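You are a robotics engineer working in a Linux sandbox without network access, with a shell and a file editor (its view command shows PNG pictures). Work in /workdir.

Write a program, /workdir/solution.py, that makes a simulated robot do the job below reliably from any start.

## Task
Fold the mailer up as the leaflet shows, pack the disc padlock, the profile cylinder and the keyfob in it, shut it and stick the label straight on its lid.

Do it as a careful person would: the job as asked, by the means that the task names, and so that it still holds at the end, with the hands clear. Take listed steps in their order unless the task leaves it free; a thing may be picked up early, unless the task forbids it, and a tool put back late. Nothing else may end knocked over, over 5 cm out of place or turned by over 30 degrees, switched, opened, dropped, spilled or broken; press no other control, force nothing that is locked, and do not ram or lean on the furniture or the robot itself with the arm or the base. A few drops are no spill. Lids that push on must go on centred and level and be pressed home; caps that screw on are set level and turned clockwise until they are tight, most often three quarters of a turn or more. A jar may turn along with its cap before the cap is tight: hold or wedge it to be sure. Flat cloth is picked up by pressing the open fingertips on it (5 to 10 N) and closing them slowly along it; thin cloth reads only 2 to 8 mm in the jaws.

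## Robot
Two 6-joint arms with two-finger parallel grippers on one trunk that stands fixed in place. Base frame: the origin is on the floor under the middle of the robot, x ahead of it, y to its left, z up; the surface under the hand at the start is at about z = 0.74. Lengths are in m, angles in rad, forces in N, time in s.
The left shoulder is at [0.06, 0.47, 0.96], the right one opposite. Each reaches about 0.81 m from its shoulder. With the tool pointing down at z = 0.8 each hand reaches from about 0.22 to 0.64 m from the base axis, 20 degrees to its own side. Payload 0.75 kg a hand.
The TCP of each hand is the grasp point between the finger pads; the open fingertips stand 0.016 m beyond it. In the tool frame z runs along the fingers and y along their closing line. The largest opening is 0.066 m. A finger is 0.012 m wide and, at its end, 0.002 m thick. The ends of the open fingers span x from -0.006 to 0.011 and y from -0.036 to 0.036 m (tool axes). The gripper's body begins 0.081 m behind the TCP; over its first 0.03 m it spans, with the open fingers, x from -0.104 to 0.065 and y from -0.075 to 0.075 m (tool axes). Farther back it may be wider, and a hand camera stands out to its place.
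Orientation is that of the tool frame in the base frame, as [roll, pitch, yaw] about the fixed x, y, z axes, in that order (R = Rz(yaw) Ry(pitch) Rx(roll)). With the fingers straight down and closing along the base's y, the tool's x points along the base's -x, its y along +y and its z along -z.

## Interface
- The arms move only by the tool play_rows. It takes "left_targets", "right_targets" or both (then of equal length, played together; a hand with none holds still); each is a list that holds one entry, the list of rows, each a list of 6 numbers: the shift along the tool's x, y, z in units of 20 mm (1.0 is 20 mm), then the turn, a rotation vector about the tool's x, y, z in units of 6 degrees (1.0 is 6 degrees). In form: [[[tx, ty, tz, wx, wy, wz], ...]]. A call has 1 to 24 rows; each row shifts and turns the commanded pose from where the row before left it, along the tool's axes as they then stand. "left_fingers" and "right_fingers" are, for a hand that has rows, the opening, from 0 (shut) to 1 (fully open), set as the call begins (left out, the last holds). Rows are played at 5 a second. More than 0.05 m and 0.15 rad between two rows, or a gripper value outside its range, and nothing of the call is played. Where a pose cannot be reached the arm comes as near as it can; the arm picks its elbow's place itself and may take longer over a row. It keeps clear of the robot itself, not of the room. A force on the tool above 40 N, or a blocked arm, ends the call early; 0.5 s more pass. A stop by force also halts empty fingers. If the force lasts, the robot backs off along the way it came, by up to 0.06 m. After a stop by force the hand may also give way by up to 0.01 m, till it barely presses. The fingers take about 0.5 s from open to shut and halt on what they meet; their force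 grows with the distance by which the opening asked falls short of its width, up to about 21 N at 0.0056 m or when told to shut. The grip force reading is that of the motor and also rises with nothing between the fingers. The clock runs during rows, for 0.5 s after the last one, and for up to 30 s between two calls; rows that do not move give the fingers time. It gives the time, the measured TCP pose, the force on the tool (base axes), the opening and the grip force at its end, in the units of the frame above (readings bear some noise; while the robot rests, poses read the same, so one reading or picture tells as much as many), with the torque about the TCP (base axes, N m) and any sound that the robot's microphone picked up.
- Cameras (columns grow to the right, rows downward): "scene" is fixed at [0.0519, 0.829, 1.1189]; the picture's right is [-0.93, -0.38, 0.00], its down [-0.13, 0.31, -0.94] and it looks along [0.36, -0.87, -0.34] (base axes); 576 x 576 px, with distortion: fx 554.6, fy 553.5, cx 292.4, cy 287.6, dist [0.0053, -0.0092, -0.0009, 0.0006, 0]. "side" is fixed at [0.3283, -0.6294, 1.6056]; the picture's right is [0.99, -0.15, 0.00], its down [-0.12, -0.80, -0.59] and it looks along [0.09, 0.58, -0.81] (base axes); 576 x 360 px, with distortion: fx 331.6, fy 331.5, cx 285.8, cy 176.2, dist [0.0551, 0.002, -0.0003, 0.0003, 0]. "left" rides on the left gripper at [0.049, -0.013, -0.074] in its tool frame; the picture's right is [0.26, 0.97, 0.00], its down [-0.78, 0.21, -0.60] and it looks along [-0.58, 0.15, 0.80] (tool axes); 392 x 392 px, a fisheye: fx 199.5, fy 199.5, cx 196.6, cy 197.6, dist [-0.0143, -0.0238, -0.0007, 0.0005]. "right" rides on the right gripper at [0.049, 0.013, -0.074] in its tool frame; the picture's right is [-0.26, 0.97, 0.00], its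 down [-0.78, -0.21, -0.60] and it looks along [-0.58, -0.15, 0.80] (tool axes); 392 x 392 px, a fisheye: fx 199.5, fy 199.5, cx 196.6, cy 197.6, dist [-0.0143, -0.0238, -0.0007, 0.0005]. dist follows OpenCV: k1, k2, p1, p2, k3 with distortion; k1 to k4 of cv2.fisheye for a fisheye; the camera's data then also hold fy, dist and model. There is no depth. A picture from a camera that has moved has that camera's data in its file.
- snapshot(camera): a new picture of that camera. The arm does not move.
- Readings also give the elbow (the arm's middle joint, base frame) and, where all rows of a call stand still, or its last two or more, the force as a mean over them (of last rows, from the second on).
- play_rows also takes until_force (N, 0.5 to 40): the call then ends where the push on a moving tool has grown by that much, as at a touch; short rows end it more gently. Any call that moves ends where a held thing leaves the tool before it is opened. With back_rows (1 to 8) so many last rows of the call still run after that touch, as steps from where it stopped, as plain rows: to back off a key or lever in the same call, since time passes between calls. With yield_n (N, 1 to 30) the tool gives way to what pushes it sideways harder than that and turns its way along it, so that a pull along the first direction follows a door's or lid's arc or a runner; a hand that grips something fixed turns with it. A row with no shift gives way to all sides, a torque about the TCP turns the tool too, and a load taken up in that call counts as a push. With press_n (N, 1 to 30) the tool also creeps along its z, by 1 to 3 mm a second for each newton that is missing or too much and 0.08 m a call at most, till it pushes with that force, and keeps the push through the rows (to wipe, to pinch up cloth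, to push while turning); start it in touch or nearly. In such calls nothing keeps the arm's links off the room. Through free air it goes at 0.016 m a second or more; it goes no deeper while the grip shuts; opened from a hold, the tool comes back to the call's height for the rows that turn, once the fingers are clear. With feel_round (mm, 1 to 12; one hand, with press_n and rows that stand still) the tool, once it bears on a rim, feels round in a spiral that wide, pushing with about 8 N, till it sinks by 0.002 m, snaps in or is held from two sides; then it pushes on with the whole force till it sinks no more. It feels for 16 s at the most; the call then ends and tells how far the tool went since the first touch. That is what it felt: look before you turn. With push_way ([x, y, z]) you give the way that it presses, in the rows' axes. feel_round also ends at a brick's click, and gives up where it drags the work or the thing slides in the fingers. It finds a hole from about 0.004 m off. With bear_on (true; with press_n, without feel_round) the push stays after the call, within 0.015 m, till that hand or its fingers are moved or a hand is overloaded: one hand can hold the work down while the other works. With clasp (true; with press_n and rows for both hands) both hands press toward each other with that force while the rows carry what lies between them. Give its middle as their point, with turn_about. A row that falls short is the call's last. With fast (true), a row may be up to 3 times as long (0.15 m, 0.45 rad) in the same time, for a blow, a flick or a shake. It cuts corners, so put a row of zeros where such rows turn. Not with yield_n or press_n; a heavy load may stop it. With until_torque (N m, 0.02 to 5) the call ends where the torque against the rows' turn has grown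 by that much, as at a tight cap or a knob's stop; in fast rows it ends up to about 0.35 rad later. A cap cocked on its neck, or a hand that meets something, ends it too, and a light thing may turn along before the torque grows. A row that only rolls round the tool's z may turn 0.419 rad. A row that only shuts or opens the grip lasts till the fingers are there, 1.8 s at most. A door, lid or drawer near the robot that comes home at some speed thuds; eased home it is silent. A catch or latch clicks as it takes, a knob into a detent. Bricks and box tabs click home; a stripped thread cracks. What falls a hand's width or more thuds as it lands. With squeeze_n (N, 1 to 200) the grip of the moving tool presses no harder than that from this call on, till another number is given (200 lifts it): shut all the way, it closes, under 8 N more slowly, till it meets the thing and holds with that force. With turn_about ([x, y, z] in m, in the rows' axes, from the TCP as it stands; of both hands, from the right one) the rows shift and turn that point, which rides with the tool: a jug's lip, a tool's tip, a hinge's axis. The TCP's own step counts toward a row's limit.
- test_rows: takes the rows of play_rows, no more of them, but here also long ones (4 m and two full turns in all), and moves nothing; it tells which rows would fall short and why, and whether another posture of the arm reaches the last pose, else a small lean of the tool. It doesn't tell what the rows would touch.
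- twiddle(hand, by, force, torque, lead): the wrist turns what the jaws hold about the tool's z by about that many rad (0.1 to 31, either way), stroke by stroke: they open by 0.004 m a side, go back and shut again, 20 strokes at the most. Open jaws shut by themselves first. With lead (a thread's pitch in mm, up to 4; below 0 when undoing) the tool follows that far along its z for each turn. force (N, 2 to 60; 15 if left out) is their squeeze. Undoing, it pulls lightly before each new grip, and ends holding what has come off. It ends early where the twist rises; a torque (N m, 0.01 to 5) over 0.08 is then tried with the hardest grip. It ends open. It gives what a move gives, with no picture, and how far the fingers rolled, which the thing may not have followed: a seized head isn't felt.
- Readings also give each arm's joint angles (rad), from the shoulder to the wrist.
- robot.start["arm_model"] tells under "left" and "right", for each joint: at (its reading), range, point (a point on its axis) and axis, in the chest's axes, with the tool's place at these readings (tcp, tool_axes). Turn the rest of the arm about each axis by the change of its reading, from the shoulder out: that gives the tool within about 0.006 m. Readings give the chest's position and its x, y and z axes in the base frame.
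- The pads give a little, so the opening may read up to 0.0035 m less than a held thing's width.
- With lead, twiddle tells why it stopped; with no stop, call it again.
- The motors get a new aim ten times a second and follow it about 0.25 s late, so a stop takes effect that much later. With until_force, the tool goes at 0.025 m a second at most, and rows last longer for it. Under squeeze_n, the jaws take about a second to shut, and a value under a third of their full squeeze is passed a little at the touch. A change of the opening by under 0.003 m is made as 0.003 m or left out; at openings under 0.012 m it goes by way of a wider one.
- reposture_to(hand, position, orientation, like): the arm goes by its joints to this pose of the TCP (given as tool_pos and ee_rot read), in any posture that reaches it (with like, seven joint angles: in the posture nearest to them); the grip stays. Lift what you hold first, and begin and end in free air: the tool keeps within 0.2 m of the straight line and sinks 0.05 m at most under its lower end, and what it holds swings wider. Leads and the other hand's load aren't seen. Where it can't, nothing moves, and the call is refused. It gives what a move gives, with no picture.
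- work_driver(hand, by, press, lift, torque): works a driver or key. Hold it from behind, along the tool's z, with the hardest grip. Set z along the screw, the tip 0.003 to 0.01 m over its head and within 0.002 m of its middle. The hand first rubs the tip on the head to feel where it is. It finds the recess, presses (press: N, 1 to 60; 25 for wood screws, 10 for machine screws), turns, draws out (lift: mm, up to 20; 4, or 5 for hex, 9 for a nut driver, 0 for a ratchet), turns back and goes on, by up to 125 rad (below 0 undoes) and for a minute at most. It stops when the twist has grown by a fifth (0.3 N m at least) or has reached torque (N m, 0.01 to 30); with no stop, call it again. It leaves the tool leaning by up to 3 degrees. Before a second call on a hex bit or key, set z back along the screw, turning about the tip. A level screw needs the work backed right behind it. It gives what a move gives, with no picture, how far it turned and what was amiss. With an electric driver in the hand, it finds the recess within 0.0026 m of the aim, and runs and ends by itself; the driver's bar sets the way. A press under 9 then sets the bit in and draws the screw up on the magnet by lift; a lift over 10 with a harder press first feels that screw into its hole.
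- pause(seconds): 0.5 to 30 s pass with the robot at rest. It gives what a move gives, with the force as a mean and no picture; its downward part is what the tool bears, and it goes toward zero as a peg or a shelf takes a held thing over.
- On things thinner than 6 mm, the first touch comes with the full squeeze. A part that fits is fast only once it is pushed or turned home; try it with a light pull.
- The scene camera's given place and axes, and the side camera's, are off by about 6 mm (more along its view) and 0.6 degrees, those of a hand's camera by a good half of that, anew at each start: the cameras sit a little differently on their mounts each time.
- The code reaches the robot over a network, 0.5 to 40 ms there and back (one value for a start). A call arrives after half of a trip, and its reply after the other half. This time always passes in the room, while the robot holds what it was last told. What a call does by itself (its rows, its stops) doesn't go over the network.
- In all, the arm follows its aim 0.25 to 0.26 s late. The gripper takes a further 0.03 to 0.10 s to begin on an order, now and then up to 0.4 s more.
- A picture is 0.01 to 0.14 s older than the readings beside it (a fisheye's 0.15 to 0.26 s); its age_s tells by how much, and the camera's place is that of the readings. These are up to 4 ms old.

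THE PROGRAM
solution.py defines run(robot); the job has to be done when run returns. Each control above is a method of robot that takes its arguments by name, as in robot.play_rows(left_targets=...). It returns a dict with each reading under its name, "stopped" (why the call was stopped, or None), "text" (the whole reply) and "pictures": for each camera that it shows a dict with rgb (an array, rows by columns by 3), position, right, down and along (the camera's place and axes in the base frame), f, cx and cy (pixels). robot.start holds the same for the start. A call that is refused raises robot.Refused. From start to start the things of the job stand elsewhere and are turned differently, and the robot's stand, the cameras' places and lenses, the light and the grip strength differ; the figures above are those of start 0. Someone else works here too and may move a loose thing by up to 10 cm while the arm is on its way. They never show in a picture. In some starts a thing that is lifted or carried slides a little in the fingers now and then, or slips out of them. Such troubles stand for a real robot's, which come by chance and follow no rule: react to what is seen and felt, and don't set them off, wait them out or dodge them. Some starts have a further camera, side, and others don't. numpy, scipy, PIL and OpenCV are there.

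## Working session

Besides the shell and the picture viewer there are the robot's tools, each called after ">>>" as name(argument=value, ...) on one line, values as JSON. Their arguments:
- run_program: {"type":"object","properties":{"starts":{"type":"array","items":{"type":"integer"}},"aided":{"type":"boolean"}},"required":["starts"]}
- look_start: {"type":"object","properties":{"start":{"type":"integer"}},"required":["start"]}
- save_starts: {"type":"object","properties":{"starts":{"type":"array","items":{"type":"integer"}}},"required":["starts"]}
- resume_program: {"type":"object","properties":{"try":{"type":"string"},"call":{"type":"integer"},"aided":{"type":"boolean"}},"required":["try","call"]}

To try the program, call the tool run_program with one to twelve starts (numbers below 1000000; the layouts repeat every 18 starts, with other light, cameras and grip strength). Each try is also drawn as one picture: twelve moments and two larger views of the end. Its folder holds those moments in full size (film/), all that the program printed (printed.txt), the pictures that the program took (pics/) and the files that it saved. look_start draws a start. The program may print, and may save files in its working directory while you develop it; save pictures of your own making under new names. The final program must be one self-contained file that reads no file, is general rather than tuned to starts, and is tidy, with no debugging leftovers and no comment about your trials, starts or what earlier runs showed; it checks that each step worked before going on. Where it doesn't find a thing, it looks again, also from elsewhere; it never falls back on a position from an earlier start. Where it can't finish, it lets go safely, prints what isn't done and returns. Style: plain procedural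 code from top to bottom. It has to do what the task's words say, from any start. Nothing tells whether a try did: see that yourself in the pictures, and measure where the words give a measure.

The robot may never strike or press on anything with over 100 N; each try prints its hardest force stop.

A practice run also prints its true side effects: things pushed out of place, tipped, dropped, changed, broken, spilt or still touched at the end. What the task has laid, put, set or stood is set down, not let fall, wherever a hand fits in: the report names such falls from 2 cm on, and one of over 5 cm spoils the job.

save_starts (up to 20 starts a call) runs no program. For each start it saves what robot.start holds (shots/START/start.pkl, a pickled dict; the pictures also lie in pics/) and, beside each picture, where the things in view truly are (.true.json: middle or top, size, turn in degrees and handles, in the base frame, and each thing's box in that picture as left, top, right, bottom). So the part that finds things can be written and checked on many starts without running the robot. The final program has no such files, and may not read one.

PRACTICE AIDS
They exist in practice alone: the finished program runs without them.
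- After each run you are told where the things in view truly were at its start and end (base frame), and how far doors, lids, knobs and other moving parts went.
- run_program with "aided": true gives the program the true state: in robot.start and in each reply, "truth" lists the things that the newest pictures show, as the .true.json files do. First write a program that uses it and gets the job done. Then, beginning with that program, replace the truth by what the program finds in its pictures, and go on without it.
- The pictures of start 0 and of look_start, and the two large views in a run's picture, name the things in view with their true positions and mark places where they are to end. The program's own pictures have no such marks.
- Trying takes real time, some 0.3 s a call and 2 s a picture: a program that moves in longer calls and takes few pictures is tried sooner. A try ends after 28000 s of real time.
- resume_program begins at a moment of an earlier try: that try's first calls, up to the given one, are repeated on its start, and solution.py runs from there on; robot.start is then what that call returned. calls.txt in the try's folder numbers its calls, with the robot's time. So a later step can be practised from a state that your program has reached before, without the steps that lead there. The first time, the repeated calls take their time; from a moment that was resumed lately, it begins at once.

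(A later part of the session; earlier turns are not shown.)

```bash
cd /workdir/src && cat a_geo.py b_model.py c_arm.py
```

```text
import numpy as np
import cv2
from scipy.spatial.transform import Rotation

HANDS = ('left', 'right')
SIDE = {'left': 1, 'right': -1}
OTHER = {'left': 'right', 'right': 'left'}
TABLE = 0.74
CARD = 0.003
MM = 0.001
UP = np.array([0.0, 0.0, 1.0])
S = {}


# ---------------------------------------------------------------- geometry

def turn(vector):
    return cv2.Rodrigues(np.asarray(vector, float))[0]


def rot(axis, degrees):
    return turn(np.radians(degrees) * np.eye(3)['xyz'.index(axis)])


def rotvec(R):
    return Rotation.from_matrix(R).as_rotvec()


def pose(p, R=np.eye(3)):
    T = np.eye(4)
    T[:3, :3], T[:3, 3] = R, p
    return T


def inv(T):
    return pose(-T[:3, :3].T @ T[:3, 3], T[:3, :3].T)


def apply(T, points):
    return np.asarray(points) @ T[:3, :3].T + T[:3, 3]


def gap(A, B):
    """Shift and turn from pose A to pose B, in base axes."""
    return np.r_[B[:3, 3] - A[:3, 3], rotvec(B[:3, :3] @ A[:3, :3].T)]


def nudge(T, step):
    step = np.r_[step, np.zeros(6 - len(step))]
    return pose(T[:3, 3] + step[:3], turn(step[3:]) @ T[:3, :3])


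def blend(A, B, t):
    return nudge(A, t * gap(A, B))


def unit(v):
    return v / (np.linalg.norm(v, axis=-1, keepdims=True) + 1e-12)


def nearest_rotation(M):
    u, _, v = np.linalg.svd(M)
    return u @ v


def inside(polygon, points):
    hit = np.zeros(points.shape[:-1], bool)
    x, y = points[..., 0], points[..., 1]
    for a, b in zip(polygon, np.roll(polygon, -1, 0)):
        if a[1] != b[1]:
            hit ^= ((a[1] > y) != (b[1] > y)) & (x < a[0] + (y - a[1]) * (b[0] - a[0]) / (b[1] - a[1]))
    return hit


# ---------------------------------------------------------------- the mailer
# Its frame lies under the middle of the base, x towards the lid, y to the left. Outlines are in mm on the flat blank.

def mirror_x(points):
    return [(-x, y) for x, y in points[::-1]]


def mirror_y(points):
    return [(x, -y) for x, y in points[::-1]]


def make_panels():
    """name: (parent, point on the crease, axis of the crease, outline)"""
    ear = [(65, 100), (127, 100), (124.4, 133.8), (110.7, 158.4), (68.5, 158.4), (65, 155)]
    wing = [(131.5, 92), (243, 92), (222, 150.6), (183, 150.6), (165.5, 139.7), (149, 126), (137.3, 110.5)]
    tuck = [(309.6, 70), (306.3, 78.3), (300.5, 84.7), (290, 88), (248.3, 88)]
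    front = [(-61.5, 100), (-128.5, 100), (-128.5, 12), (-120, 8)]
    panels = {
        'base': (None, (0, 0), (0, 0), [(-61.5, -103.2), (61.5, -103.2), (61.5, 103.2), (-61.5, 103.2)]),
        'back': ('base', (61.5, 0), (0, -1), [(61.5, -100), (128.6, -100), (128.6, 100), (61.5, 100)]),
        'front': ('base', (-61.5, 0), (0, 1), front + [(-117.5, 0)] + mirror_y(front)),
        'lid': ('back', (128.6, 0), (0, -1), [(128.6, -92), (248.3, -92), (248.3, 92), (128.6, 92)]),
        'tuck': ('lid', (248.3, 0), (0, -1), tuck + mirror_y(tuck)),
    }
    for side, s in SIDE.items():
        for name, parent, y, outline in (
                ('outer wall', 'base', 103.2, [(-62.6, 103.2), (62.6, 103.2), (62.6, 172), (-62.6, 172)]),
                ('wall top', side + ' outer wall', 170.2, [(-58.4, 170.2), (58.4, 170.2), (58.4, 177), (-58.4, 177)]),
                ('inner wall', side + ' wall top', 177, [(-58.4, 177), (58.4, 177), (55.4, 243), (-55.4, 243)]),
                ('back ear', 'back', 100, ear), ('front ear', 'front', 100, mirror_x(ear)), ('wing', 'lid', 92, wing)):
            panels[side + ' ' + name] = (parent, (0, s * y), (s, 0), outline if s > 0 else mirror_y(outline))
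    return {n: (parent, np.r_[point, 0] * MM, np.r_[axis, 0.0], np.array(outline) * MM)
            for n, (parent, point, axis, outline) in panels.items()}


PANELS = make_panels()
NAMES = list(PANELS)
SLOTS = np.array([(x, y) for x in (-32.3, 32.3) for y in (-97.5, 97.5)]) * MM

# What is estimated: per arm six joint offsets and a shift of its foot, the mailer's x, y and yaw, and its fold angles.
OFFSETS = {'left': slice(0, 6), 'right': slice(9, 15)}
FOOT = {'left': slice(6, 9), 'right': slice(15, 18)}
PLACE = slice(18, 21)
FOLD = {name: 21 + i for i, name in enumerate(NAMES)}


def box():
    x, y, yaw = S['x'][PLACE]
    return pose([x, y, TABLE], turn(yaw * UP))


def angle(name):
    return float(np.degrees(S['x'][FOLD[name]]))


def panel_frames(changed={}):
    """For each panel, the pose that takes points of the flat blank's middle plane to the base frame."""
    frames = {}
    for name, (parent, point, axis, _) in PANELS.items():
        R = turn(np.radians(changed.get(name, angle(name))) * axis)
        frames[name] = frames[parent] @ pose(point - R @ point, R) if parent else box() @ pose(UP * CARD / 2)
    return frames


def believe(index, value, spread):
    S['x'][index] = value
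    S['P'][index, :] = S['P'][:, index] = 0
    S['P'][index, index] = spread ** 2


def expect(name, degrees, spread):
    believe(FOLD[name], np.radians(degrees), np.radians(spread))


def may_have_slid(distance):
    S['P'][PLACE, PLACE] += np.diag([distance, distance, distance / 0.12]) ** 2


# ---------------------------------------------------------------- the arms
# The joints are soft, so each command is set ahead of the aim by what friction, weight and a wanted push take up.

USED = [0, 1, 3, 4, 5, 6]
RUB = np.array([2.4, 3.0, 3.0, 2.3, 3.8, 3.0]) / 1000
RUB_PER_LOAD = np.array([0, 1.25, 1.1, 2.5, 0, 0]) / 1000
SAG = np.array([0, 2.05, 2.0, 9.2, 4.5, 5.0]) / 1000
STIFFNESS = np.array([43, 265, 227, 78, 37, 10.4])
DOWN = np.diag([-1.0, 1.0, -1.0])
TIP = np.array([4, 0, 16]) * MM
OPENING = 0.066
NO_FORCE = np.zeros(3)


def learn_arm(model):
    shoulder_height = UP * S['now']['chest position'][2]
    return {'at': np.array(model['at'])[USED], 'range': np.array(model['range'])[USED],
            'point': np.array(model['point'])[USED] + shoulder_height, 'axis': unit(np.array(model['axis'])[USED]),
            'tool': pose(model['tcp'] + shoulder_height, nearest_rotation(np.array(model['tool_axes']).T))}


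def forward(hand, q):
    """Tool pose, its Jacobian and the joints' places."""
    arm, T, points, axes = S['arm'][hand], np.eye(4), [], []
    for point, axis, change in zip(arm['point'], arm['axis'], q - arm['at']):
        points.append(apply(T, point))
        axes.append(T[:3, :3] @ axis)
        R = turn(axis * change)
        T = T @ pose(point - R @ point, R)
    T, points, axes = T @ arm['tool'], np.array(points), np.array(axes)
    return T, np.r_[np.cross(axes, T[:3, 3] - points).T, axes.T], points


def inverse(hand, T, q):
    """Joint angles near q for the pose T, and by how much they miss it."""
    limits = S['arm'][hand]['range']
    for _ in range(40):
        A, J, _ = forward(hand, q)
        miss = gap(A, T)
        if np.abs(miss).max() < 2e-5:
            break
        step = np.linalg.solve(J.T @ J + 1e-5 * np.eye(6), J.T @ miss)
        q = np.clip(q + step * min(1, 0.4 / np.abs(step).max()), limits[:, 0], limits[:, 1])
    return q, np.linalg.norm(miss[:3]) + 0.1 * np.linalg.norm(miss[3:])


def weight_torques(hand, q):
    T, J, points = forward(hand, q)
    torques = np.zeros(6)
    for centre, count, weight in ((points[2], 2, 7.85), (points[4], 4, 6.87), (apply(T, [-0.01, 0, -0.1]), 6, 8.83)):
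        torques[:count] += weight * np.cross(J[3:, :count].T, centre - points[:count]) @ UP * -1
    return torques


def reading(hand):
    return pose(S['now'][hand + '_tool_pos'], Rotation.from_euler('xyz', S['now'][hand + '_ee_rot']).as_matrix())


def read_joints(hand):
    return inverse(hand, reading(hand), np.array(S['now'][hand + '_joint angles'])[USED])[0]


def width(hand):
    return S['now'][hand + '_gripper_width']


def true_pose(hand, q):
    return nudge(forward(hand, q + S['x'][OFFSETS[hand]])[0], S['x'][FOOT[hand]])


def true_joints(hand, T, q):
    offsets = S['x'][OFFSETS[hand]]
    q, miss = inverse(hand, nudge(T, -S['x'][FOOT[hand]]), q + offsets)
    return q - offsets, miss


def where(hand):
    return true_pose(hand, read_joints(hand))


def aim(hand):
    return true_pose(hand, S['q'][hand])


def take_over(hand, commanded):
    """Go on from where the hand stands, with its command at this pose."""
    q = S['q'][hand] = read_joints(hand)
    torques = weight_torques(hand, q)
    lead = inverse(hand, commanded, q)[0] + SAG * torques - q
    S['commanded'][hand], S['force'][hand] = commanded, NO_FORCE
    S['way'][hand] = np.clip(lead / (RUB + RUB_PER_LOAD * abs(torques)), -1, 1)


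def repose(hand, q):
    T = forward(hand, q)[0]
    trace('repose', hand, q)
    S['now'] = S['robot'].reposture_to(hand=hand, position=T[:3, 3].tolist(), like=np.insert(q, 2, 0).tolist(),
                                       orientation=Rotation.from_matrix(T[:3, :3]).as_euler('xyz').tolist())
    trace('played')
    take_over(hand, reading(hand) if S['now']['stopped'] else T)


def posture(hand, T, bend=1):
    """Joint angles for a pose, with the wrist bent down (1) or up (-1)."""
    found = []
    for twist in (-2, 0, 2):
        for roll in (-2, 0, 2):
            q, miss = true_joints(hand, T, np.array([0.6, 0.5, 1.7, twist, 0.8 * bend, roll]))
            found.append((round(miss, 3), q[4] * bend < 0, tuple(q)))
    return np.array(min(found)[2])


def column(hand, q):
    """Postures that lead from this one up, till the hand is clear of the standing lid; drawn in where the arm is too short."""
    T, _, points = forward(hand, q)
    rise, postures, inward = max(0, 1.29 - points[4][2]), [q], unit((points[1] - points[4]) * [1, 1, 0])
    for height in np.linspace(0, rise, int(rise / 0.13) + 2)[1:]:
        for distance in np.arange(0, 0.2, 0.02):
            q, miss = inverse(hand, nudge(T, UP * height + inward * distance), postures[-1])
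            if miss < 0.001 and q[2] > 0.5:
                postures.append(q)
                break
    return postures


def withdraw(hand):
    for q in column(hand, S['q'][hand])[1:]:
        repose(hand, q)


def travel(hand, T, bend=1):
    """Go to a pose in free air by the joints; longer ways lead up, across and down."""
    postures = column(hand, posture(hand, T, bend))
    if abs(postures[0] - S['q'][hand]).max() < 0.3:
        return repose(hand, postures[0])
    withdraw(hand)
    for q in postures[::-1]:
        repose(hand, q)


def subdivide(paths, step, turn_step):
    """Cut the hands' paths of (pose, force) into equally many steps."""
    count = max(len(path) for path in paths.values())
    paths = {hand: path + path[-1:] * (count - len(path)) for hand, path in paths.items()}
    fine = {hand: [] for hand in paths}
    for k in range(1, count):
        pairs = {hand: (*path[k - 1], *path[k]) for hand, path in paths.items()}
        changes = [np.r_[gap(A, B), g - f].reshape(3, 3) for A, f, B, g in pairs.values()]
        n = max(1, int(np.ceil((np.linalg.norm(changes, axis=2) / [step, turn_step, 2.5]).max())))
        for hand, (A, f, B, g) in pairs.items():
            fine[hand] += [(blend(A, B, t), f + t * (g - f)) for t in np.arange(1, n + 1) / n]
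    return fine


def row(A, B):
    D = inv(A) @ B
    return np.r_[D[:3, 3] / 0.02, np.degrees(rotvec(D[:3, :3])) / 6].tolist()


def command_for(hand, T, force):
    """The next command on the hand's way, for it to be at T and push with that force at its fingertips."""
    q, miss = true_joints(hand, T, S['q'][hand])
    trace('reach', hand, T, q, miss)
    torques, J = weight_torques(hand, q), forward(hand, q + S['x'][OFFSETS[hand]])[1]
    S['way'][hand] = np.clip(S['way'][hand] + (q - S['q'][hand]) / 0.001, -1, 1)
    S['q'][hand], S['force'][hand] = q, force
    push = J.T @ np.r_[force, np.cross(T[:3, :3] @ TIP, force)] / STIFFNESS
    return forward(hand, q + S['way'][hand] * (RUB + RUB_PER_LOAD * abs(torques)) - SAG * torques + push)[0]


def go(paths, fingers={}, step=0.03, rest=0, **options):
    """Move the hands along their paths of true poses, or of (pose, force); False where the robot stopped short."""
    paths = {hand: [(aim(hand), S['force'][hand])] + [point if isinstance(point, tuple) else (point, NO_FORCE)
                                                      for point in (path if isinstance(path, list) else [path])]
             for hand, path in paths.items()}
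    commands = {hand: [(T, NO_FORCE) for T in [S['commanded'][hand]] + [command_for(hand, *point) for point in path]]
                for hand, path in subdivide(paths, step, 0.11).items()}
    commands = {hand: [S['commanded'][hand]] + [T for T, _ in path + path[-1:] * rest]
                for hand, path in subdivide(commands, 0.049, 0.148).items()}
    for first in range(0, len(next(iter(commands.values()))) - 1, 24):
        arguments = dict(options)
        for hand, path in commands.items():
            part = path[first:first + 25]
            arguments[hand + '_targets'] = [[row(A, B) for A, B in zip(part, part[1:])]]
            S['commanded'][hand] = part[-1]
            if hand in fingers:
                arguments[hand + '_fingers'] = float(np.clip(fingers[hand] / OPENING, 0, 1))
        S['now'] = S['robot'].play_rows(**arguments)
        trace('played')
        if S['now']['stopped'] or 'out of reach' in S['now']['text']:
            for hand in HANDS:
                take_over(hand, reading(hand))
            return False
    return True


def facing(hand, heading=0, back=0, out=0):
    """Fingers down, the camera looking to the lid (heading 0) or across the mailer (90), the wrist leant back and out."""
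    s = SIDE[hand]
    return box()[:3, :3] @ rot('x', -s * out) @ rot('y', -back) @ rot('z', -s * heading) @ DOWN


def spot(hand, x, y, z):
    """A point in mm in the mailer's frame, y counted towards that hand's side."""
    return apply(box(), np.array([x, SIDE[hand] * y, z]) * MM)


def placed(R, target, point=TIP):
    return pose(target - R @ point, R)
```

```bash
cd /workdir/src && cat d_see.py e_act.py
```

```text
# ---------------------------------------------------------------- the hand cameras

def block(*layers):
    """Corners of a convex part from layers (z, x from, x to, y from, y to) in mm."""
    return np.array([(x, y, z) for z, x0, x1, y0, y1 in layers for x in (x0, x1) for y in (y0, y1)]) * MM


FINGER = [block((16, -1.5, 9.5, 0, 1), (-36, -20, 20, 5, 23)),
          block((-36, -20, 20, 5, 23), (-44, -24, 27.5, 6, 27), (-56, -28, 28.5, 7, 27), (-70, -24, 22, 7, 27))]
FINGER_EDGES = [((9.1, 0.37, 16), (15.6, 14.13, -16), -1, 16), ((6.6, 0, 16), (1.55, 0, 16), 1, 4),
                ((-2.6, 0.4, 11.5), (-21.25, 5.57, -40), 1, 16)]
PALM = [block((-66, -25, 35, -72, 72), (-95, -35, 38, -72, 72)), block((-88, -98, -62, -22, 22), (-130, -106, -66, -22, 22)),
        block((-110, -70, 0, -15, 15), (-130, -70, 0, -15, 15)), block((-68, 38, 60, -27, 27), (-92, 35, 65, -27, 27)),
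        block((-95, -24, 24, -24, 24), (-230, -24, 24, -24, 24))]


def finger_parts(opening):
    return [(part + [0, opening / 2, 0]) * [1, s, 1] for part in FINGER for s in (1, -1)]


def camera_pose(picture):
    return pose(picture['position'], nearest_rotation(np.stack([picture[k] for k in ('right', 'down', 'along')], 1)))


def pixels(picture, camera, points):
    Q = apply(inv(camera), points)
    radius, k = np.hypot(Q[..., 0], Q[..., 1]) + 1e-12, picture['dist']
    t = np.minimum(np.arctan2(radius, Q[..., 2]), 1.5)
    scale = t * (1 + k[0] * t ** 2 + k[1] * t ** 4 + k[2] * t ** 6 + k[3] * t ** 8) / radius
    return Q[..., :2] * scale[..., None] * [picture['f'], picture['fy']] + [picture['cx'], picture['cy']]


def sample(image, uv):
    flat = uv.reshape(1, -1, 2).astype(np.float32)
    parts = [cv2.remap(image, flat[:, i:i + 30000], None, cv2.INTER_LINEAR)[0] for i in range(0, flat.shape[1], 30000)]
    return np.concatenate(parts).reshape(uv.shape[:-1] + image.shape[2:])


def picture_of(hand):
    picture = dict(S['robot'].snapshot(camera=hand)['pictures'][hand])
    picture.update(hand=hand, q=read_joints(hand), opening=width(hand),
                   other=(read_joints(OTHER[hand]), width(OTHER[hand])))
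    S['mount'].setdefault(hand, inv(reading(hand)) @ camera_pose(picture))
    trace('picture', picture)
    return picture


def camera_of(picture):
    return true_pose(picture['hand'], picture['q']) @ S['mount'][picture['hand']]


def clear_view(picture):
    """Mask of the pixels that neither hand hides."""
    hand, mask = picture['hand'], np.zeros(picture['rgb'].shape[:2], np.uint8)
    cv2.circle(mask, (int(picture['cx']), int(picture['cy'])), 205, 1, -1)
    mask[352:] = 0
    other = inv(true_pose(hand, picture['q'])) @ true_pose(OTHER[hand], picture['other'][0])
    parts = finger_parts(picture['opening']) + [apply(other, part) for part in finger_parts(picture['other'][1]) + PALM]
    t = np.linspace(0, 1, 5)[:, None, None, None]
    for part in parts:
        uv = pixels(picture, S['mount'][hand], (part[:, None] * t + part[None] * (1 - t)).reshape(-1, 3))
        if (np.linalg.norm(uv - [picture['cx'], picture['cy']], axis=1) < 215).any():
            cv2.fillConvexPoly(mask, cv2.convexHull(uv.astype(np.int32)), 0)
    return cv2.erode(mask, np.ones((7, 7), np.uint8), borderValue=0)


def cardness(picture):
    """High on card, low on the table and the fingers."""
    return cv2.GaussianBlur(picture['rgb'].astype(np.float32), (0, 0), 0.6) @ np.float32([1.0, 0.3, -0.8])


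def find_edges(image, mask, uv, normals, reach, either_way=False):
    """How far along its normal each point has the image's best fall, and how strong that is."""
    steps = np.arange(-reach - 1.5, reach + 1.6, 0.5)
    line = uv[:, None] + steps[:, None] * normals[:, None]
    values = sample(image, line)
    fall, steps = (values[:, :-4] - values[:, 4:]) * sample(mask, line)[:, 2:-2], steps[2:-2]
    fall = np.where(np.reshape(either_way, (-1, 1)), abs(fall), fall)
    k = (fall * np.exp(-0.5 * (steps / reach) ** 2))[:, 1:-1].argmax(1) + 1
    before, best, after = (fall[np.arange(len(k)), k + i] for i in (-1, 0, 1))
    offsets = steps[k] + np.clip(0.25 * (after - before) / np.maximum(2 * best - before - after, 1e-3), -0.5, 0.5)
    return offsets, np.where(abs(offsets) < reach, best, 0)


def across(picture, camera, points, tangents):
    """Pixels of points on edges, the edges' normals there, and how a point's motion moves it along that normal."""
    uv = pixels(picture, camera, points)
    slopes = np.stack([pixels(picture, camera, points + step * 1e-5) - uv for step in np.eye(3)], -1) / 1e-5
    along = np.einsum('nij,nj->ni', slopes, tangents)
    normals = unit(np.c_[along[:, 1], -along[:, 0]])
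    return uv, normals, np.einsum('ni,nij->nj', normals, slopes)


def robust_step(J, offsets, prior, away, noise):
    """Least squares step that shrugs off stray edges; 'away' is how far the estimate already lies from the prior's mean."""
    step = np.zeros(J.shape[1])
    for scale in (4, 2, 1, 1):
        weights = 1 / (1 + ((offsets - J @ step) / (noise * scale)) ** 2) / (2 * noise) ** 2
        normal = (J.T * weights) @ J
        covariance = np.linalg.solve(np.eye(len(step)) + prior @ normal, prior)
        step = covariance @ (J.T @ (weights * (offsets + J @ away))) - away
    return step, covariance


def fit_mount(hand, pictures):
    """Find how the camera sits on the hand from the outline of its own fingers against the card."""
    given, shift = S['mount'][hand], np.zeros(6)
    for reach in (20, 12, 8, 5, 3, 2):
        camera, rows, offsets = nudge(given, shift), [], []
        for picture in pictures:
            image = cv2.GaussianBlur(-picture['rgb'][..., 0].astype(np.float32), (0, 0), 0.7)
            for s in (1, -1):
                for a, b, sign, count in FINGER_EDGES:
                    a, b = ((np.array(p) * MM + [0, picture['opening'] / 2, 0]) * [1, s, 1] for p in (a, b))
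                    points = np.linspace(a, b, count + 1)[1:]
                    uv, normals, slopes = across(picture, camera, points, np.tile(-s * sign * (b - a), (count, 1)))
                    found, strength = find_edges(image, np.ones(image.shape, np.uint8), uv, normals, reach)
                    rows.append(-np.c_[slopes, np.cross(points - camera[:3, 3], slopes)][strength > 35])
                    offsets.append(found[strength > 35])
        prior = np.diag([0.004] * 3 + [0.004] * 3) ** 2
        shift += robust_step(np.concatenate(rows), np.concatenate(offsets), prior, shift, max(0.25, reach / 8))[0]
    S['mount'][hand] = nudge(given, shift)


def make_rim():
    """Points along the panels' outlines and the slots: panel, place, outward normal, and whether it is a slot."""
    rim = []
    for i, name in enumerate(NAMES):
        outline = PANELS[name][3]
        for a, b in zip(outline, np.roll(outline, -1, 0)):
            count, along = max(1, int(np.linalg.norm(b - a) / 0.004)), unit(b - a)
            rim += [np.r_[i, a + (b - a) * (k + 0.5) / count, along[1], -along[0], 0] for k in range(count)]
    for slot in SLOTS:
        for s in (1, -1):
            rim += [np.r_[0, slot + [x * MM, s * 0.0024], 0, -s, 1] for x in (-9, -4.5, 0, 4.5, 9)]
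            rim += [np.r_[0, slot + [s * 0.0128, 0], -s, 0, 1]] * 2
    return np.array(rim)


RIM = make_rim()


def card_along(frames, eye, points, own):
    """How far from the eye, as a share of the way to each point, the first panel other than the point's own lies."""
    nearest = np.full(len(points), np.inf)
    for i, name in enumerate(NAMES):
        back = inv(frames[name])
        start, ends = apply(back, eye), apply(back, points)
        for face in (-CARD / 2, CARD / 2):
            share = (start[2] - face) / (start[2] - ends[:, 2] + 1e-12)
            hit = (share > 0) & (own != i) & inside(PANELS[name][3], start + share[:, None] * (ends - start))
            nearest[hit] = np.minimum(nearest[hit], share[hit])
    return nearest


def visible_edges(eye):
    """The mailer's edges as seen from the eye: panel, point, direction (card on its one side), and whether card lies behind."""
    frames, own, slot = panel_frames(), RIM[:, 0].astype(int), RIM[:, 5] > 0
    T = np.array([frames[name] for name in NAMES])[own]
    points = T[:, :3, 3] + np.einsum('nij,nj->ni', T[:, :3, :2], RIM[:, 1:3])
    outward = np.einsum('nij,nj->ni', T[:, :3, :2], RIM[:, 3:5])
    near_face = T[:, :3, 2] * np.sign(((eye - points) * T[:, :3, 2]).sum(1))[:, None]
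    far_edge = (((points - eye) * outward).sum(1) > 0) | slot
    tangents = np.cross(outward, near_face)
    points = points + near_face * np.where(far_edge, CARD / 2, -CARD / 2)[:, None]
    distance = np.linalg.norm(points - eye, axis=1)
    beside = unit(np.cross(eye - points, tangents))
    hidden = card_along(frames, eye, points, own) < 1 - 0.005 / distance
    behind = (np.minimum(*(card_along(frames, eye, points + beside * k, own) for k in (0.0012, 0.004))) - 1) * distance
    keep = ~hidden & (slot | (behind > 0.012))
    return own[keep], points[keep], tangents[keep], (np.isfinite(behind) & ~slot)[keep]


def fit_mailer(picture, reaches=(10, 6, 4, 3, 2)):
    """Correct the arm's, the mailer's and the folds' estimates by one picture; gives the share of the edges that fit."""
    hand, count = picture['hand'], len(S['x'])
    image, mask = cardness(picture), clear_view(picture)
    start, wobble = S['x'].copy(), np.zeros(6)
    prior = np.diag(np.r_[np.zeros(count), [0.0008] * 3, [0.003] * 3] ** 2)
    prior[:count, :count] = S['P']
    for reach in reaches:
        camera, frames = nudge(camera_of(picture), wobble), panel_frames()
        own, points, tangents, on_card = visible_edges(camera[:3, 3])
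        uv, normals, slopes = across(picture, camera, points, tangents)
        offsets, strength = find_edges(image, mask, uv, normals, reach, on_card)
        seen = sample(mask, uv) > 0
        J = np.zeros((len(points), count + 6))
        J[:, count:] = -np.c_[slopes, np.cross(points - camera[:3, 3], slopes)]
        T, joint_motion, _ = forward(hand, picture['q'] + S['x'][OFFSETS[hand]])
        J[:, OFFSETS[hand]] = -np.c_[slopes, np.cross(points - T[:3, 3], slopes)] @ joint_motion
        J[:, FOOT[hand]] = -slopes
        J[:, PLACE] = np.c_[slopes[:, :2], np.cross(points - box()[:3, 3], slopes)[:, 2]]
        for i, name in enumerate(NAMES):
            while name != 'base':
                parent, point, axis, _ = PANELS[name]
                arms = points[own == i] - apply(frames[name], point)
                J[own == i, FOLD[name]] = np.cross(arms, slopes[own == i]) @ frames[name][:3, :3] @ axis
                name = parent
        good = seen & (strength > np.where(on_card, 5, 14))
        step, covariance = robust_step(J[good], offsets[good], prior, np.r_[S['x'] - start, wobble], max(0.4, reach / 6))
        S['x'] += step[:count]
        wobble += step[count:]
    S['P'] = (covariance + covariance.T)[:count, :count] / 2
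    fits = good & (abs(offsets - J @ step) < 1.2)
    trace('fit', picture, uv, seen, fits, on_card, mask, wobble)
    return fits[seen & ~on_card].mean() if (seen & ~on_card).any() else 0.0


def begin(robot):
    spread = np.r_[np.radians([1, 0.4, 0.4, 3, 2, 2.5]), 0.008, 0.004, 0.001]
    S.update(robot=robot, now=robot.start, q={}, commanded={}, way={}, force={}, mount={}, x=np.zeros(21 + len(NAMES)),
             P=np.diag(np.r_[spread, spread, 0.03, 0.03, 0.1, np.zeros(len(NAMES))] ** 2))
    S['arm'] = {hand: learn_arm(robot.start['arm_model'][hand]) for hand in HANDS}
    for hand in HANDS:
        take_over(hand, reading(hand))




GRID = np.stack(np.meshgrid(np.arange(0, 0.8, 0.004), np.arange(-0.6, 0.6, 0.004), indexing='ij'), -1)


def search_blank(pictures):
    """Match the flat blank's outline to the table as seen from above; gives how much of it was seen in place."""
    votes = np.zeros(GRID.shape[:2], np.float32)
    for picture in pictures:
        uv = pixels(picture, camera_of(picture), np.dstack([GRID, np.full(votes.shape, TABLE)]))
        red, green, blue = np.moveaxis(sample(picture['rgb'].astype(np.float32), uv), -1, 0)
        votes += np.where((red > 1.15 * blue + 8) & (red > green), 1, -1) * sample(clear_view(picture), uv)
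    votes, best = np.pad(np.sign(votes), 90), (-1,)
    for yaw in np.radians(np.arange(-90, 91, 3)):
        shape = np.zeros((181, 181), np.uint8)
        for _, _, _, outline in PANELS.values():
            cv2.fillPoly(shape, [np.round(outline @ turn(yaw * UP)[:2, :2].T / 0.004 + 90).astype(np.int32)[:, ::-1].copy()], 1)
        shape = 2 * np.float32(shape) - cv2.dilate(shape, np.ones((21, 21), np.uint8))
        scores = cv2.matchTemplate(votes, shape, cv2.TM_CCORR) / abs(shape).sum()
        best = max(best, (scores.max(), *GRID[np.unravel_index(scores.argmax(), scores.shape)], yaw))
    S['x'][PLACE] = best[1:]
    return best[0]


# ---------------------------------------------------------------- working the card

def leading(R, direction, opening=0.0):
    """The corner of the fingertips that is foremost in that direction."""
    x, y, _ = np.tanh(6 * R.T @ direction)
    return TIP + [x * 0.0055, y * (opening / 2 + 0.001), 0]


def crease(name, changed={}):
    """A point on the panel's crease and the crease's direction."""
    frame = panel_frames(changed)[name]
    return apply(frame, PANELS[name][1]), frame[:3, :3] @ PANELS[name][2]


def on_panel(name, changed, x, y, lift=0.0):
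    """Where the blank's point (x, y), lifted off the card's middle plane, is with the panel folded so far (mm)."""
    return apply(panel_frames(changed)[name], np.array([x, y, lift]) * MM)


def hold(hand, x, y, out, back=0, opening=0.05, heading=90):
    """Press the mailer to the table with the fingertips."""
    R = facing(hand, heading, back, out)
    T = placed(R, spot(hand, x, y, 3), leading(R, -UP) * [1, 0, 1])
    travel(hand, nudge(drawn_back(T, 0.07), UP * 0.04))
    go({hand: nudge(T, UP * 0.008)}, {hand: opening})
    go({hand: [T, (T, -UP * 15)]}, step=0.004)


def let_go(hand):
    T = aim(hand)
    go({hand: [T, nudge(T, UP * 0.004), nudge(drawn_back(T, 0.07), UP * 0.04)]})


def push_braced(hand, stages, **options):
    """Go through the stages (pose, force) while the holding hand pushes the other way, so that the mailer stays."""
    other = OTHER[hand]
    return go({hand: stages, other: [(aim(other), -UP * 15 - force * [0.7, 0.7, 0]) for _, force in stages]}, **options)


def flick(hand, name, x, y, R, shares, degrees, force=7):
    """Raise a panel that lies flat by the friction of a fingertip against its edge; the creases share the turn."""
    point, axis = crease(name)
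    edge = on_panel(name, dict.fromkeys(shares, 0), x, y, -1.5)
    outward = unit(edge - point - axis * ((edge - point) @ axis))
    tip = finger_towards(R, outward, OPENING)
    outside = placed(R, edge + outward * 0.006, tip)
    travel(hand, nudge(outside, UP * 0.09))
    go({hand: nudge(outside, UP * 0.006)}, {hand: OPENING})
    go({hand: [outside, (outside, -UP * 6)]}, step=0.004, rest=1)
    sunk = UP * gap(outside, where(hand))[2]
    T = placed(R, edge + sunk, tip)
    push_braced(hand, [(T, -UP * 6 - outward * 9), (T, -UP * 4 - outward * force)], rest=1)
    stages = []
    for a in np.r_[1, 3, 5, np.linspace(8, degrees, int(degrees / 6))]:
        radial = turn(axis * np.radians(a)) @ outward
        T = placed(R, on_panel(name, {n: share * a for n, share in shares.items()}, x, y, -1.5) + sunk, tip)
        stages.append((T, -radial * force + np.cross(axis, radial) * 1.5))
    push_braced(hand, stages + [(nudge(T, radial * 0.012 + UP * rise), NO_FORCE) for rise in (0, 0.02)])
    for n, share in shares.items():
        expect(n, share * degrees * 0.52 - 3, 8)


def between(stages, step=8):
    """The stages' rows with others in between, so that no number changes by more than the step."""
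    stages = np.array(stages, float)
    return np.concatenate([stages[:1]] + [np.linspace(a, b, int(abs(b - a).max() / step) + 2)[1:] for a, b in zip(stages, stages[1:])])


def finger_towards(R, direction, opening):
    """The tip of the finger that stands on that side."""
    return TIP + [0, np.sign(R[:, 1] @ direction) * opening / 2, 0]


def against(name, changed, x, y, depth, R, tip, slant):
    """The pose in which a finger bears on the panel's outer face: with its tip so far (mm) from the edge's point (x, y),
    or, where the finger's face leans over the panel, with that face on the edge."""
    frame = panel_frames(changed)[name]
    point, axis = crease(name, changed)
    edge = apply(frame, np.array([x, y, -1.5]) * MM)
    radial, face = (unit(v - axis * (v @ axis)) for v in (edge - point, R @ rot('x', slant * np.sign(tip[1])) @ -UP))
    return placed(R, edge - depth * MM * (face if face @ frame[:3, 2] > 0 else radial), tip)


def insist(hand, T, limit=0.012):
    """Make up for what the card's spring holds the hand back by."""
    lead = np.zeros(3)
    for _ in range(2):
        lead += gap(where(hand), T)[:3]
        go({hand: nudge(T, unit(lead) * min(limit, np.linalg.norm(lead)))}, rest=1)


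def close_in(hand, T, opening):
    """Narrow the jaws in small steps while the hand goes to the pose."""
    start, wide = aim(hand), width(hand)
    for t in np.linspace(0, 1, int(np.ceil((wide - opening) / 0.009)) + 1)[1:]:
        go({hand: blend(start, T, t)}, {hand: wide + t * (opening - wide)})


def astride(name, x, y, towards, changed, flip):
    """The pose with the panel between the fingertips at the blank's point (x, y), the wrist in that direction on the blank."""
    frame = panel_frames(changed)[name]
    z, closing = -frame[:3, :3] @ np.r_[np.cos(np.radians(towards)), np.sin(np.radians(towards)), 0], flip * frame[:3, 2]
    return placed(np.c_[np.cross(closing, z), closing, z], apply(frame, np.array([x, y, 0]) * MM))


def drawn_back(T, distance):
    return T @ pose([0, 0, -distance])


def pinch(hand, T):
    """Shut the jaws at this pose; True where they hold card."""
    go({hand: T}, {hand: 0}, rest=4)
    return 0.0008 < width(hand) < 0.013


def scoop(hand, name, x, edge, T):
    """Slip the lower finger along the table under the edge of a flap that stands a little off it."""
    R = T[:3, :3]
    outside, under = (placed(R, spot(hand, x, y, 5), finger_towards(R, -UP, OPENING)) for y in (edge + 10, edge - 12))
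    travel(hand, nudge(outside, UP * 0.07))
    go({hand: nudge(outside, UP * 0.01)}, {hand: OPENING})
    go({hand: [outside, under]}, step=0.008)


def steer(name, x, y, flip, creases, stages):
    """Poses that carry a pinched panel through stages of the wrist's direction on the blank and these creases' angles."""
    return [astride(name, x, y, towards, dict(zip(creases, degrees)), flip) for towards, *degrees in between(stages, 6)]


def wait(seconds):
    S['now'] = S['robot'].pause(seconds=seconds)


def drag(x, y, yaw, at, stance=(0, 10, 15)):
    """Slide the mailer over the table under both hands."""
    start, grips = S['x'][PLACE].copy(), {}
    for hand in HANDS:
        grips[hand] = placed(box()[:3, :3].T @ facing(hand, *stance), spot(hand, *at, 3))
        travel(hand, nudge(grips[hand], UP * 0.09))
    go({hand: nudge(T, UP * 0.004) for hand, T in grips.items()}, dict.fromkeys(HANDS, 0))
    go({hand: [T, (T, -UP * 10)] for hand, T in grips.items()}, step=0.004)
    before = [apply(inv(box()) @ where(hand), TIP) for hand in HANDS]
    paths = {hand: [] for hand in HANDS}
    for t in np.linspace(0, 1, 9)[1:]:
        last, S['x'][PLACE] = box(), start + t * (np.array([x, y, yaw]) - start)
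        for hand, T in grips.items():
            step = apply(box() @ inv(last) @ T, TIP) - apply(T, TIP)
            grips[hand] = nudge(T, step)
            paths[hand].append((grips[hand], -UP * 10 + unit(step) * min(4, np.linalg.norm(step) / 0.001)))
    slack = {hand: unit(gap(path[0][0], path[-1][0])[:3]) * 0.006 for hand, path in paths.items()}
    go({hand: [(nudge(T, slack[hand]), force) for T, force in path] for hand, path in paths.items()}, step=0.012, rest=1)
    after = [apply(where(hand), TIP) - slack[hand] for hand in HANDS]
    yaw = np.angle(complex(*(after[0] - after[1])[:2]) / complex(*(before[0] - before[1])[:2]))
    S['x'][PLACE] = np.r_[(np.mean(after, 0) - turn(yaw * UP) @ np.mean(before, 0))[:2], yaw]
    go({hand: [where(hand), nudge(where(hand), UP * 0.005), nudge(where(hand), UP * 0.09)] for hand in HANDS})
    may_have_slid(0.015)
```

```bash
cd /workdir/src && cat f_fold.py x_cal.py x14.py mk.sh rs.sh
```

```text
# ---------------------------------------------------------------- folding

def take_flap(name, x, edge, T, held_at):
    """Flick a flap on the left off the table and pinch it."""
    for attempt in range(3):
        hold('right', *held_at)
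        flick('left', name, x, edge, facing('left', 0, 0, 16), {name: 1}, 80)
        scoop('left', name, x, edge, T)
        if pinch('left', T):
            return True
        tell('missed')
        go({'left': T}, {'left': OPENING}, rest=2)
        go({'left': drawn_back(T, 0.06)})
        let_go('right')
    return False


def raise_back_wall():
    grip = ('left wing', 195, 125, 1, ('back', 'lid', 'left wing'))
    path = steer(*grip, [(88, 0, 0, 50), (88, 40, 0, 35), (88, 88, 0, 15), (88, 44, 0, 25)])
    if not take_flap('left wing', 200, 150.6, path[0], (155, 65, 35)):
        return False
    let_go('right')
    hold('right', -20, 60, 30)
    go({'left': path})
    let_go('right')
    hold('right', -15, 168, 40)
    go({'left': steer(*grip, [(88, 44, 0, 25), (88, 90, 0, 10), (88, 130, 0, -12), (88, 153, 0, -28)])})
    wait(25); tell('top')
    go({'left': steer(*grip, [(88, 153, 0, -28), (88, 130, 3, -12), (88, 98, 18, 0), (88, 88, 8, 5)])})
    go({'left': aim('left')}, {'left': 0.04}, rest=2)
    go({'left': drawn_back(aim('left'), 0.06)})
    expect('back', 82, 4), expect('lid', 7, 3), expect('left wing', 4, 5)
    for side in HANDS:
        expect(side + ' back ear', -8, 4)
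    let_go('right')
    return True


def raise_front_wall():
    grip = ('left front ear', -106, 130, -1, ('front', 'left front ear'))
    path = steer(*grip, [(90, 0, 50), (110, 40, 30), (130, 80, 0), (130, 92, -10)])
    if not take_flap('left front ear', -95, 158.4, path[0], (-22, 22, 24, 0, 0, 170)):
        return False
    go({'left': path[:-4]})
    let_go('right')
    hold('right', -15, 178, 40)
    go({'left': path[-4:]})
    path = steer(*grip, [(130, 92, -10), (120, 110, -30), (110, 130, -40), (100, 150, -40)])
    go({'left': path})
    insist('left', path[-1])
    wait(25); tell('top')
    go({'left': path[::-1]})
    go({'left': aim('left')}, {'left': 0.04}, rest=2)
    go({'left': drawn_back(aim('left'), 0.06)})
    expect('front', 84, 4)
    for side in HANDS:
        expect(side + ' front ear', -6, 4)
    let_go('right')
    return True


def grip_front(hand, degrees):
    """Pinch the front wall from above and press the mailer to the table by it."""
    R = facing(hand, 90, 0, 35)
    found, held = (placed(R, on_panel('front', {'front': a}, -108, SIDE[hand] * 50)) for a in (angle('front'), degrees))
    travel(hand, drawn_back(found, 0.07))
    go({hand: drawn_back(found, 0.04)}, {hand: 0.04})
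    go({hand: found})
    if not pinch(hand, found):
        return False
    go({hand: [held, (held, -UP * 14)]})
    return True


def grip_side(hand):
    """Pinch the back ear, or the wall that is rolled over it, pull the back wall upright and press the mailer down."""
    name = hand + ' back ear'
    degrees = angle('back') if angle(hand + ' outer wall') > 80 else 85
    frames = [panel_frames({'back': a, name: 90})[name] for a in np.linspace(angle('back'), degrees, 4)]
    upright = placed(facing(hand, 180, 26, -3), apply(frames[-1], np.array([106, SIDE[hand] * 138, 0]) * MM))
    path = [frame @ inv(frames[-1]) @ upright for frame in frames]
    travel(hand, drawn_back(path[0], 0.07))
    go({hand: drawn_back(path[0], 0.04)}, {hand: 0.04})
    go({hand: path[0]})
    if not pinch(hand, path[0]):
        return False
    go({hand: path[1:]})
    go({hand: (path[-1], -UP * 12)})
    expect('back', degrees, 2)
    return True


def release(hand, opening=0.03):
    T = aim(hand)
    go({hand: T})
    go({hand: T}, {hand: opening}, rest=1)
    go({hand: drawn_back(T, 0.07)})


def fold_front_ear(hand):
    name, R = hand + ' front ear', facing(hand, 0, 5, 12)
    path = [placed(R, on_panel(name, {'front': 85, name: degrees}, -118, SIDE[hand] * 138, -12) - UP * 0.008)
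            for degrees, in between([(-25,), (172,)], 12)]
    travel(hand, nudge(path[0], UP * 0.07))
    go({hand: nudge(path[0], UP * 0.03)}, {hand: 0})
    go({hand: path})
    wait(2)
    go({hand: path[::-1][:8] + [nudge(path[-9], UP * 0.06)]})
    expect(name, 90, 6)


def fold_back_ear(hand):
    name, s = hand + ' back ear', SIDE[hand]
    path = []
    for degrees, z, heading, back, out in between([(-33, 32, 90, 7, 56), (35, 30, 75, 20, 55), (80, 26, 60, 34, 46), (120, 22, 45, 42, 33), (163, 18, 45, 42, 32)], 12):
        R = facing(hand, heading, back, out)
        push = panel_frames({name: degrees})[name][:3, 2]
        path.append(placed(R, on_panel(name, {name: degrees}, 61.5 + z, s * 146, -1.5), leading(R, push)))
    travel(hand, nudge(drawn_back(path[0], 0.07), UP * 0.04), -1)
    go({hand: [drawn_back(path[0], 0.03), path[0]]}, {hand: 0})
    go({hand: path}); insist(hand, path[-1]); wait(2)
    go({hand: [path[-2], path[-3], drawn_back(path[-3], 0.11)]})
    expect(name, 90, 6)


def roll_side(hand):
    s, holder = SIDE[hand], OTHER[hand]
    chain = outer, top, inner = [hand + name for name in (' outer wall', ' wall top', ' inner wall')]
    print(grip_front(holder, 88)); held = aim(holder)
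    go({holder: nudge(held, UP * 0.02 + box()[:3, 0] * 0.004)}, step=0.008)
    path = steer(inner, -38, s * 222, -s, chain, [(s * 95, 0, 25, 25), (s * 100, 45, 15, 15), (s * 105, 85, 8, 8)])
    scoop(hand, inner, -38, 243, path[0])
    go({holder: [held, (held, -UP * 14)]}, step=0.005)
    go({hand: path[0]})
    print(pinch(hand, path[0]))
    go({hand: path + path[::-1][:7]})
    release(hand, 0.04); tell('released')
    for name, degrees in zip(chain, (40, 4, 8)):
        expect(name, degrees, 6)
    release(holder)


def swing_side(hand):
    s, holder = SIDE[hand], OTHER[hand]
    chain = outer, top, inner = [hand + name for name in (' outer wall', ' wall top', ' inner wall')]
    print(grip_side(holder))
    path, opening = [], 0.048
    for a, b, heading, out in between([(27, 10, 135, 22), (52, 20, 145, 20), (70, 60, 165, 14), (84, 85, 180, 6), (91, 95, 180, 0)]):
        R = facing(hand, heading, 0, out)
        tip = finger_towards(R, -s * box()[:3, 1], opening + 0.002)
        path.append(against(inner, {outer: a, top: b / 2, inner: b / 2}, -28, s * 243, 30, R, tip, 23))
    ready = nudge(path[0], s * box()[:3, 1] * 0.006)
    travel(hand, nudge(ready, UP * 0.08 + s * box()[:3, 1] * 0.02))
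    go({hand: ready}, {hand: opening})
    go({hand: path}); tell("level")
    if angle(holder + ' outer wall') < 80:
        go({holder: (panel_frames({'back': 89})['back'] @ inv(panel_frames()['back']) @ aim(holder), -UP * 12)})
        expect('back', 89, 2)
    outside = finger_towards(R, s * box()[:3, 1], opening)
    go({hand: [placed(R, spot(hand, -28, 106, z), outside) for z in (42, 28)]}, step=0.012); mark('down' + hand)


def lock_side(hand):
    """Squeeze the rolled wall so that its tabs cross the floor, then drag them down into their slots."""
    clicks = 0
    for height in (15, 11, 19):
        T = placed(facing(hand, 180, 0, 0), spot(hand, -28, 100, height))
        close_in(hand, T, 0.028)
        go({hand: [T, nudge(T, UP * 0.003), nudge(T, UP * 0.007)]}, {hand: 0}, rest=5); show(hand)
        if width(hand) < 0.013:
            T = where(hand)
            go({hand: T}, {hand: 0}, rest=2, squeeze_n=6)
            for depth in range(4, 21, 4):
                go({hand: (nudge(T, -UP * depth * MM), -UP * 8)}, rest=1)
                clicks += S['now']['text'].count('click')
                if clicks >= 2:
                    break
        go({hand: where(hand)}, {hand: max(0.022, width(hand) + 0.006)}, squeeze_n=200)
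        if clicks >= 2:
            break
    release(hand, 0.028); tell('open')
    for name, degrees in ((' outer wall', 90), (' wall top', 80), (' inner wall', 100), (' front ear', 90), (' back ear', 90)):
        expect(hand + name, degrees, 0)
    release(OTHER[hand])
    return clicks >= 2


def calibrate(robot):
    begin(Counted(robot))
    for hand, s in SIDE.items(): repose(hand, posture(hand, pose([0.33, s * 0.17, 0.99], DOWN)))
    search_blank([picture_of(hand) for hand in HANDS])
    go({hand: pose([0.36, s * 0.3, 0.95], DOWN) for hand, s in SIDE.items()})
    c = box()[:3, 3]
    for hand, s in SIDE.items():
        pictures = []
        for x, y, z, heading, out, opening in ((0.08, 0.05, 0.19, 0, 10, 0.066), (0.10, 0.10, 0.15, 90, 0, 0.066), (0.06, 0.13, 0.08, 90, 30, 0.033), (0.06, 0.16, 0.08, 0, 35, 0.066)):
            go({hand: pose(c + [x, s * y, z], box()[:3, :3].T @ facing(hand, heading, 0, out))}, {hand: opening}, rest=2)
            pictures.append(picture_of(hand))
        fit_mount(hand, pictures)
        ([round(float(fit_mailer(p, (30, 25, 15, 8, 5, 3, 2) if k < 2 else (15, 8, 5, 3, 2))), 2) for k, p in enumerate(pictures)])
        go({hand: [nudge(aim(hand), UP * 0.05), pose([0.38, s * 0.25, 0.92], DOWN)]})
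def look(hand, T=None, reaches=(12, 8, 5, 3, 2)):
    if T is not None: travel(hand, T); go({hand: T}, {hand: OPENING}, rest=2)
    may_have_slid(0.006)
    for n in NAMES[1:]:
        if abs(angle(n)) > 1 and S['P'][FOLD[n], FOLD[n]] > 0: S['P'][FOLD[n], FOLD[n]] += np.radians(3) ** 2
    share = S['share'] = fit_mailer(picture_of(hand), reaches)
    if share < 0.6: print('look', hand, round(float(share), 2), np.round(S['x'][PLACE], 3), brief({n: angle(n) for n in NAMES}))
def view(hand, x=-25, y=200, z=110, reaches=(12, 8, 5, 3, 2)):
    look(hand, placed(facing(hand, 90, -5, 0), spot(hand, x, y, z)), reaches)
def shift(x, y, at, X=-25):
    for _ in range(3):
        drag(x, y, 0, at, (90, 0, 0))
        view('left', X, 190, 150, (25, 15, 8, 5, 3, 2)); view('right', X, 190, 110); 
        if (abs(S['x'][PLACE] - [x, y, 0]) < [0.01, 0.012, 0.07]).all(): break
def run(robot):
    calibrate(robot)
    shift(0.305, 0.05, (95, 135), 110); mark('w1')
    if not raise_back_wall(): return dump()
    tell('back wall'); mark('back')
    shift(0.39, 0.085, (-25, 178)); mark('w2')
    for hand in HANDS:
        hold(OTHER[hand], -15, 170, 42)
        fold_back_ear(hand)
        let_go(OTHER[hand])
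    view('right'); view('left'); tell('back ears'); mark('bears')
    if not raise_front_wall(): return dump()
    view('right'); view('left'); tell('front wall'); mark('front')
    for hand in HANDS:
        if not grip_front(OTHER[hand], 85): print('no front grip')
        fold_front_ear(hand)
        release(OTHER[hand])
    view('right'); view('left'); tell('front ears'); mark('fears')
    for hand in HANDS:
        roll_side(hand); view(OTHER[hand]); view(hand); mark('started' + hand)
        swing_side(hand)
        if not lock_side(hand): return dump()
        view('right'); view('left'); mark(hand)
#!/bin/bash
cd /workdir/src; cat a_geo.py b_model.py c_arm.py d_see.py z_dbg.py e_act.py f_fold.py g_items.py h_shut.py x_cal.py "$@" > ../solution.py
#!/bin/bash
# rs.sh RUN TAG xN.py : build a program that resumes from a checkpoint
cd /workdir/src; d=$(ls -d ../runs/$1*|head -1); ./mk.sh $3
echo "CK = '$(base64 -w0 $d/ck_$2.pkl)'" >> ../solution.py
python3 -c "import pickle;print('try','$(basename $d)','call',pickle.load(open('$d/ck_$2.pkl','rb'))[0])"
```

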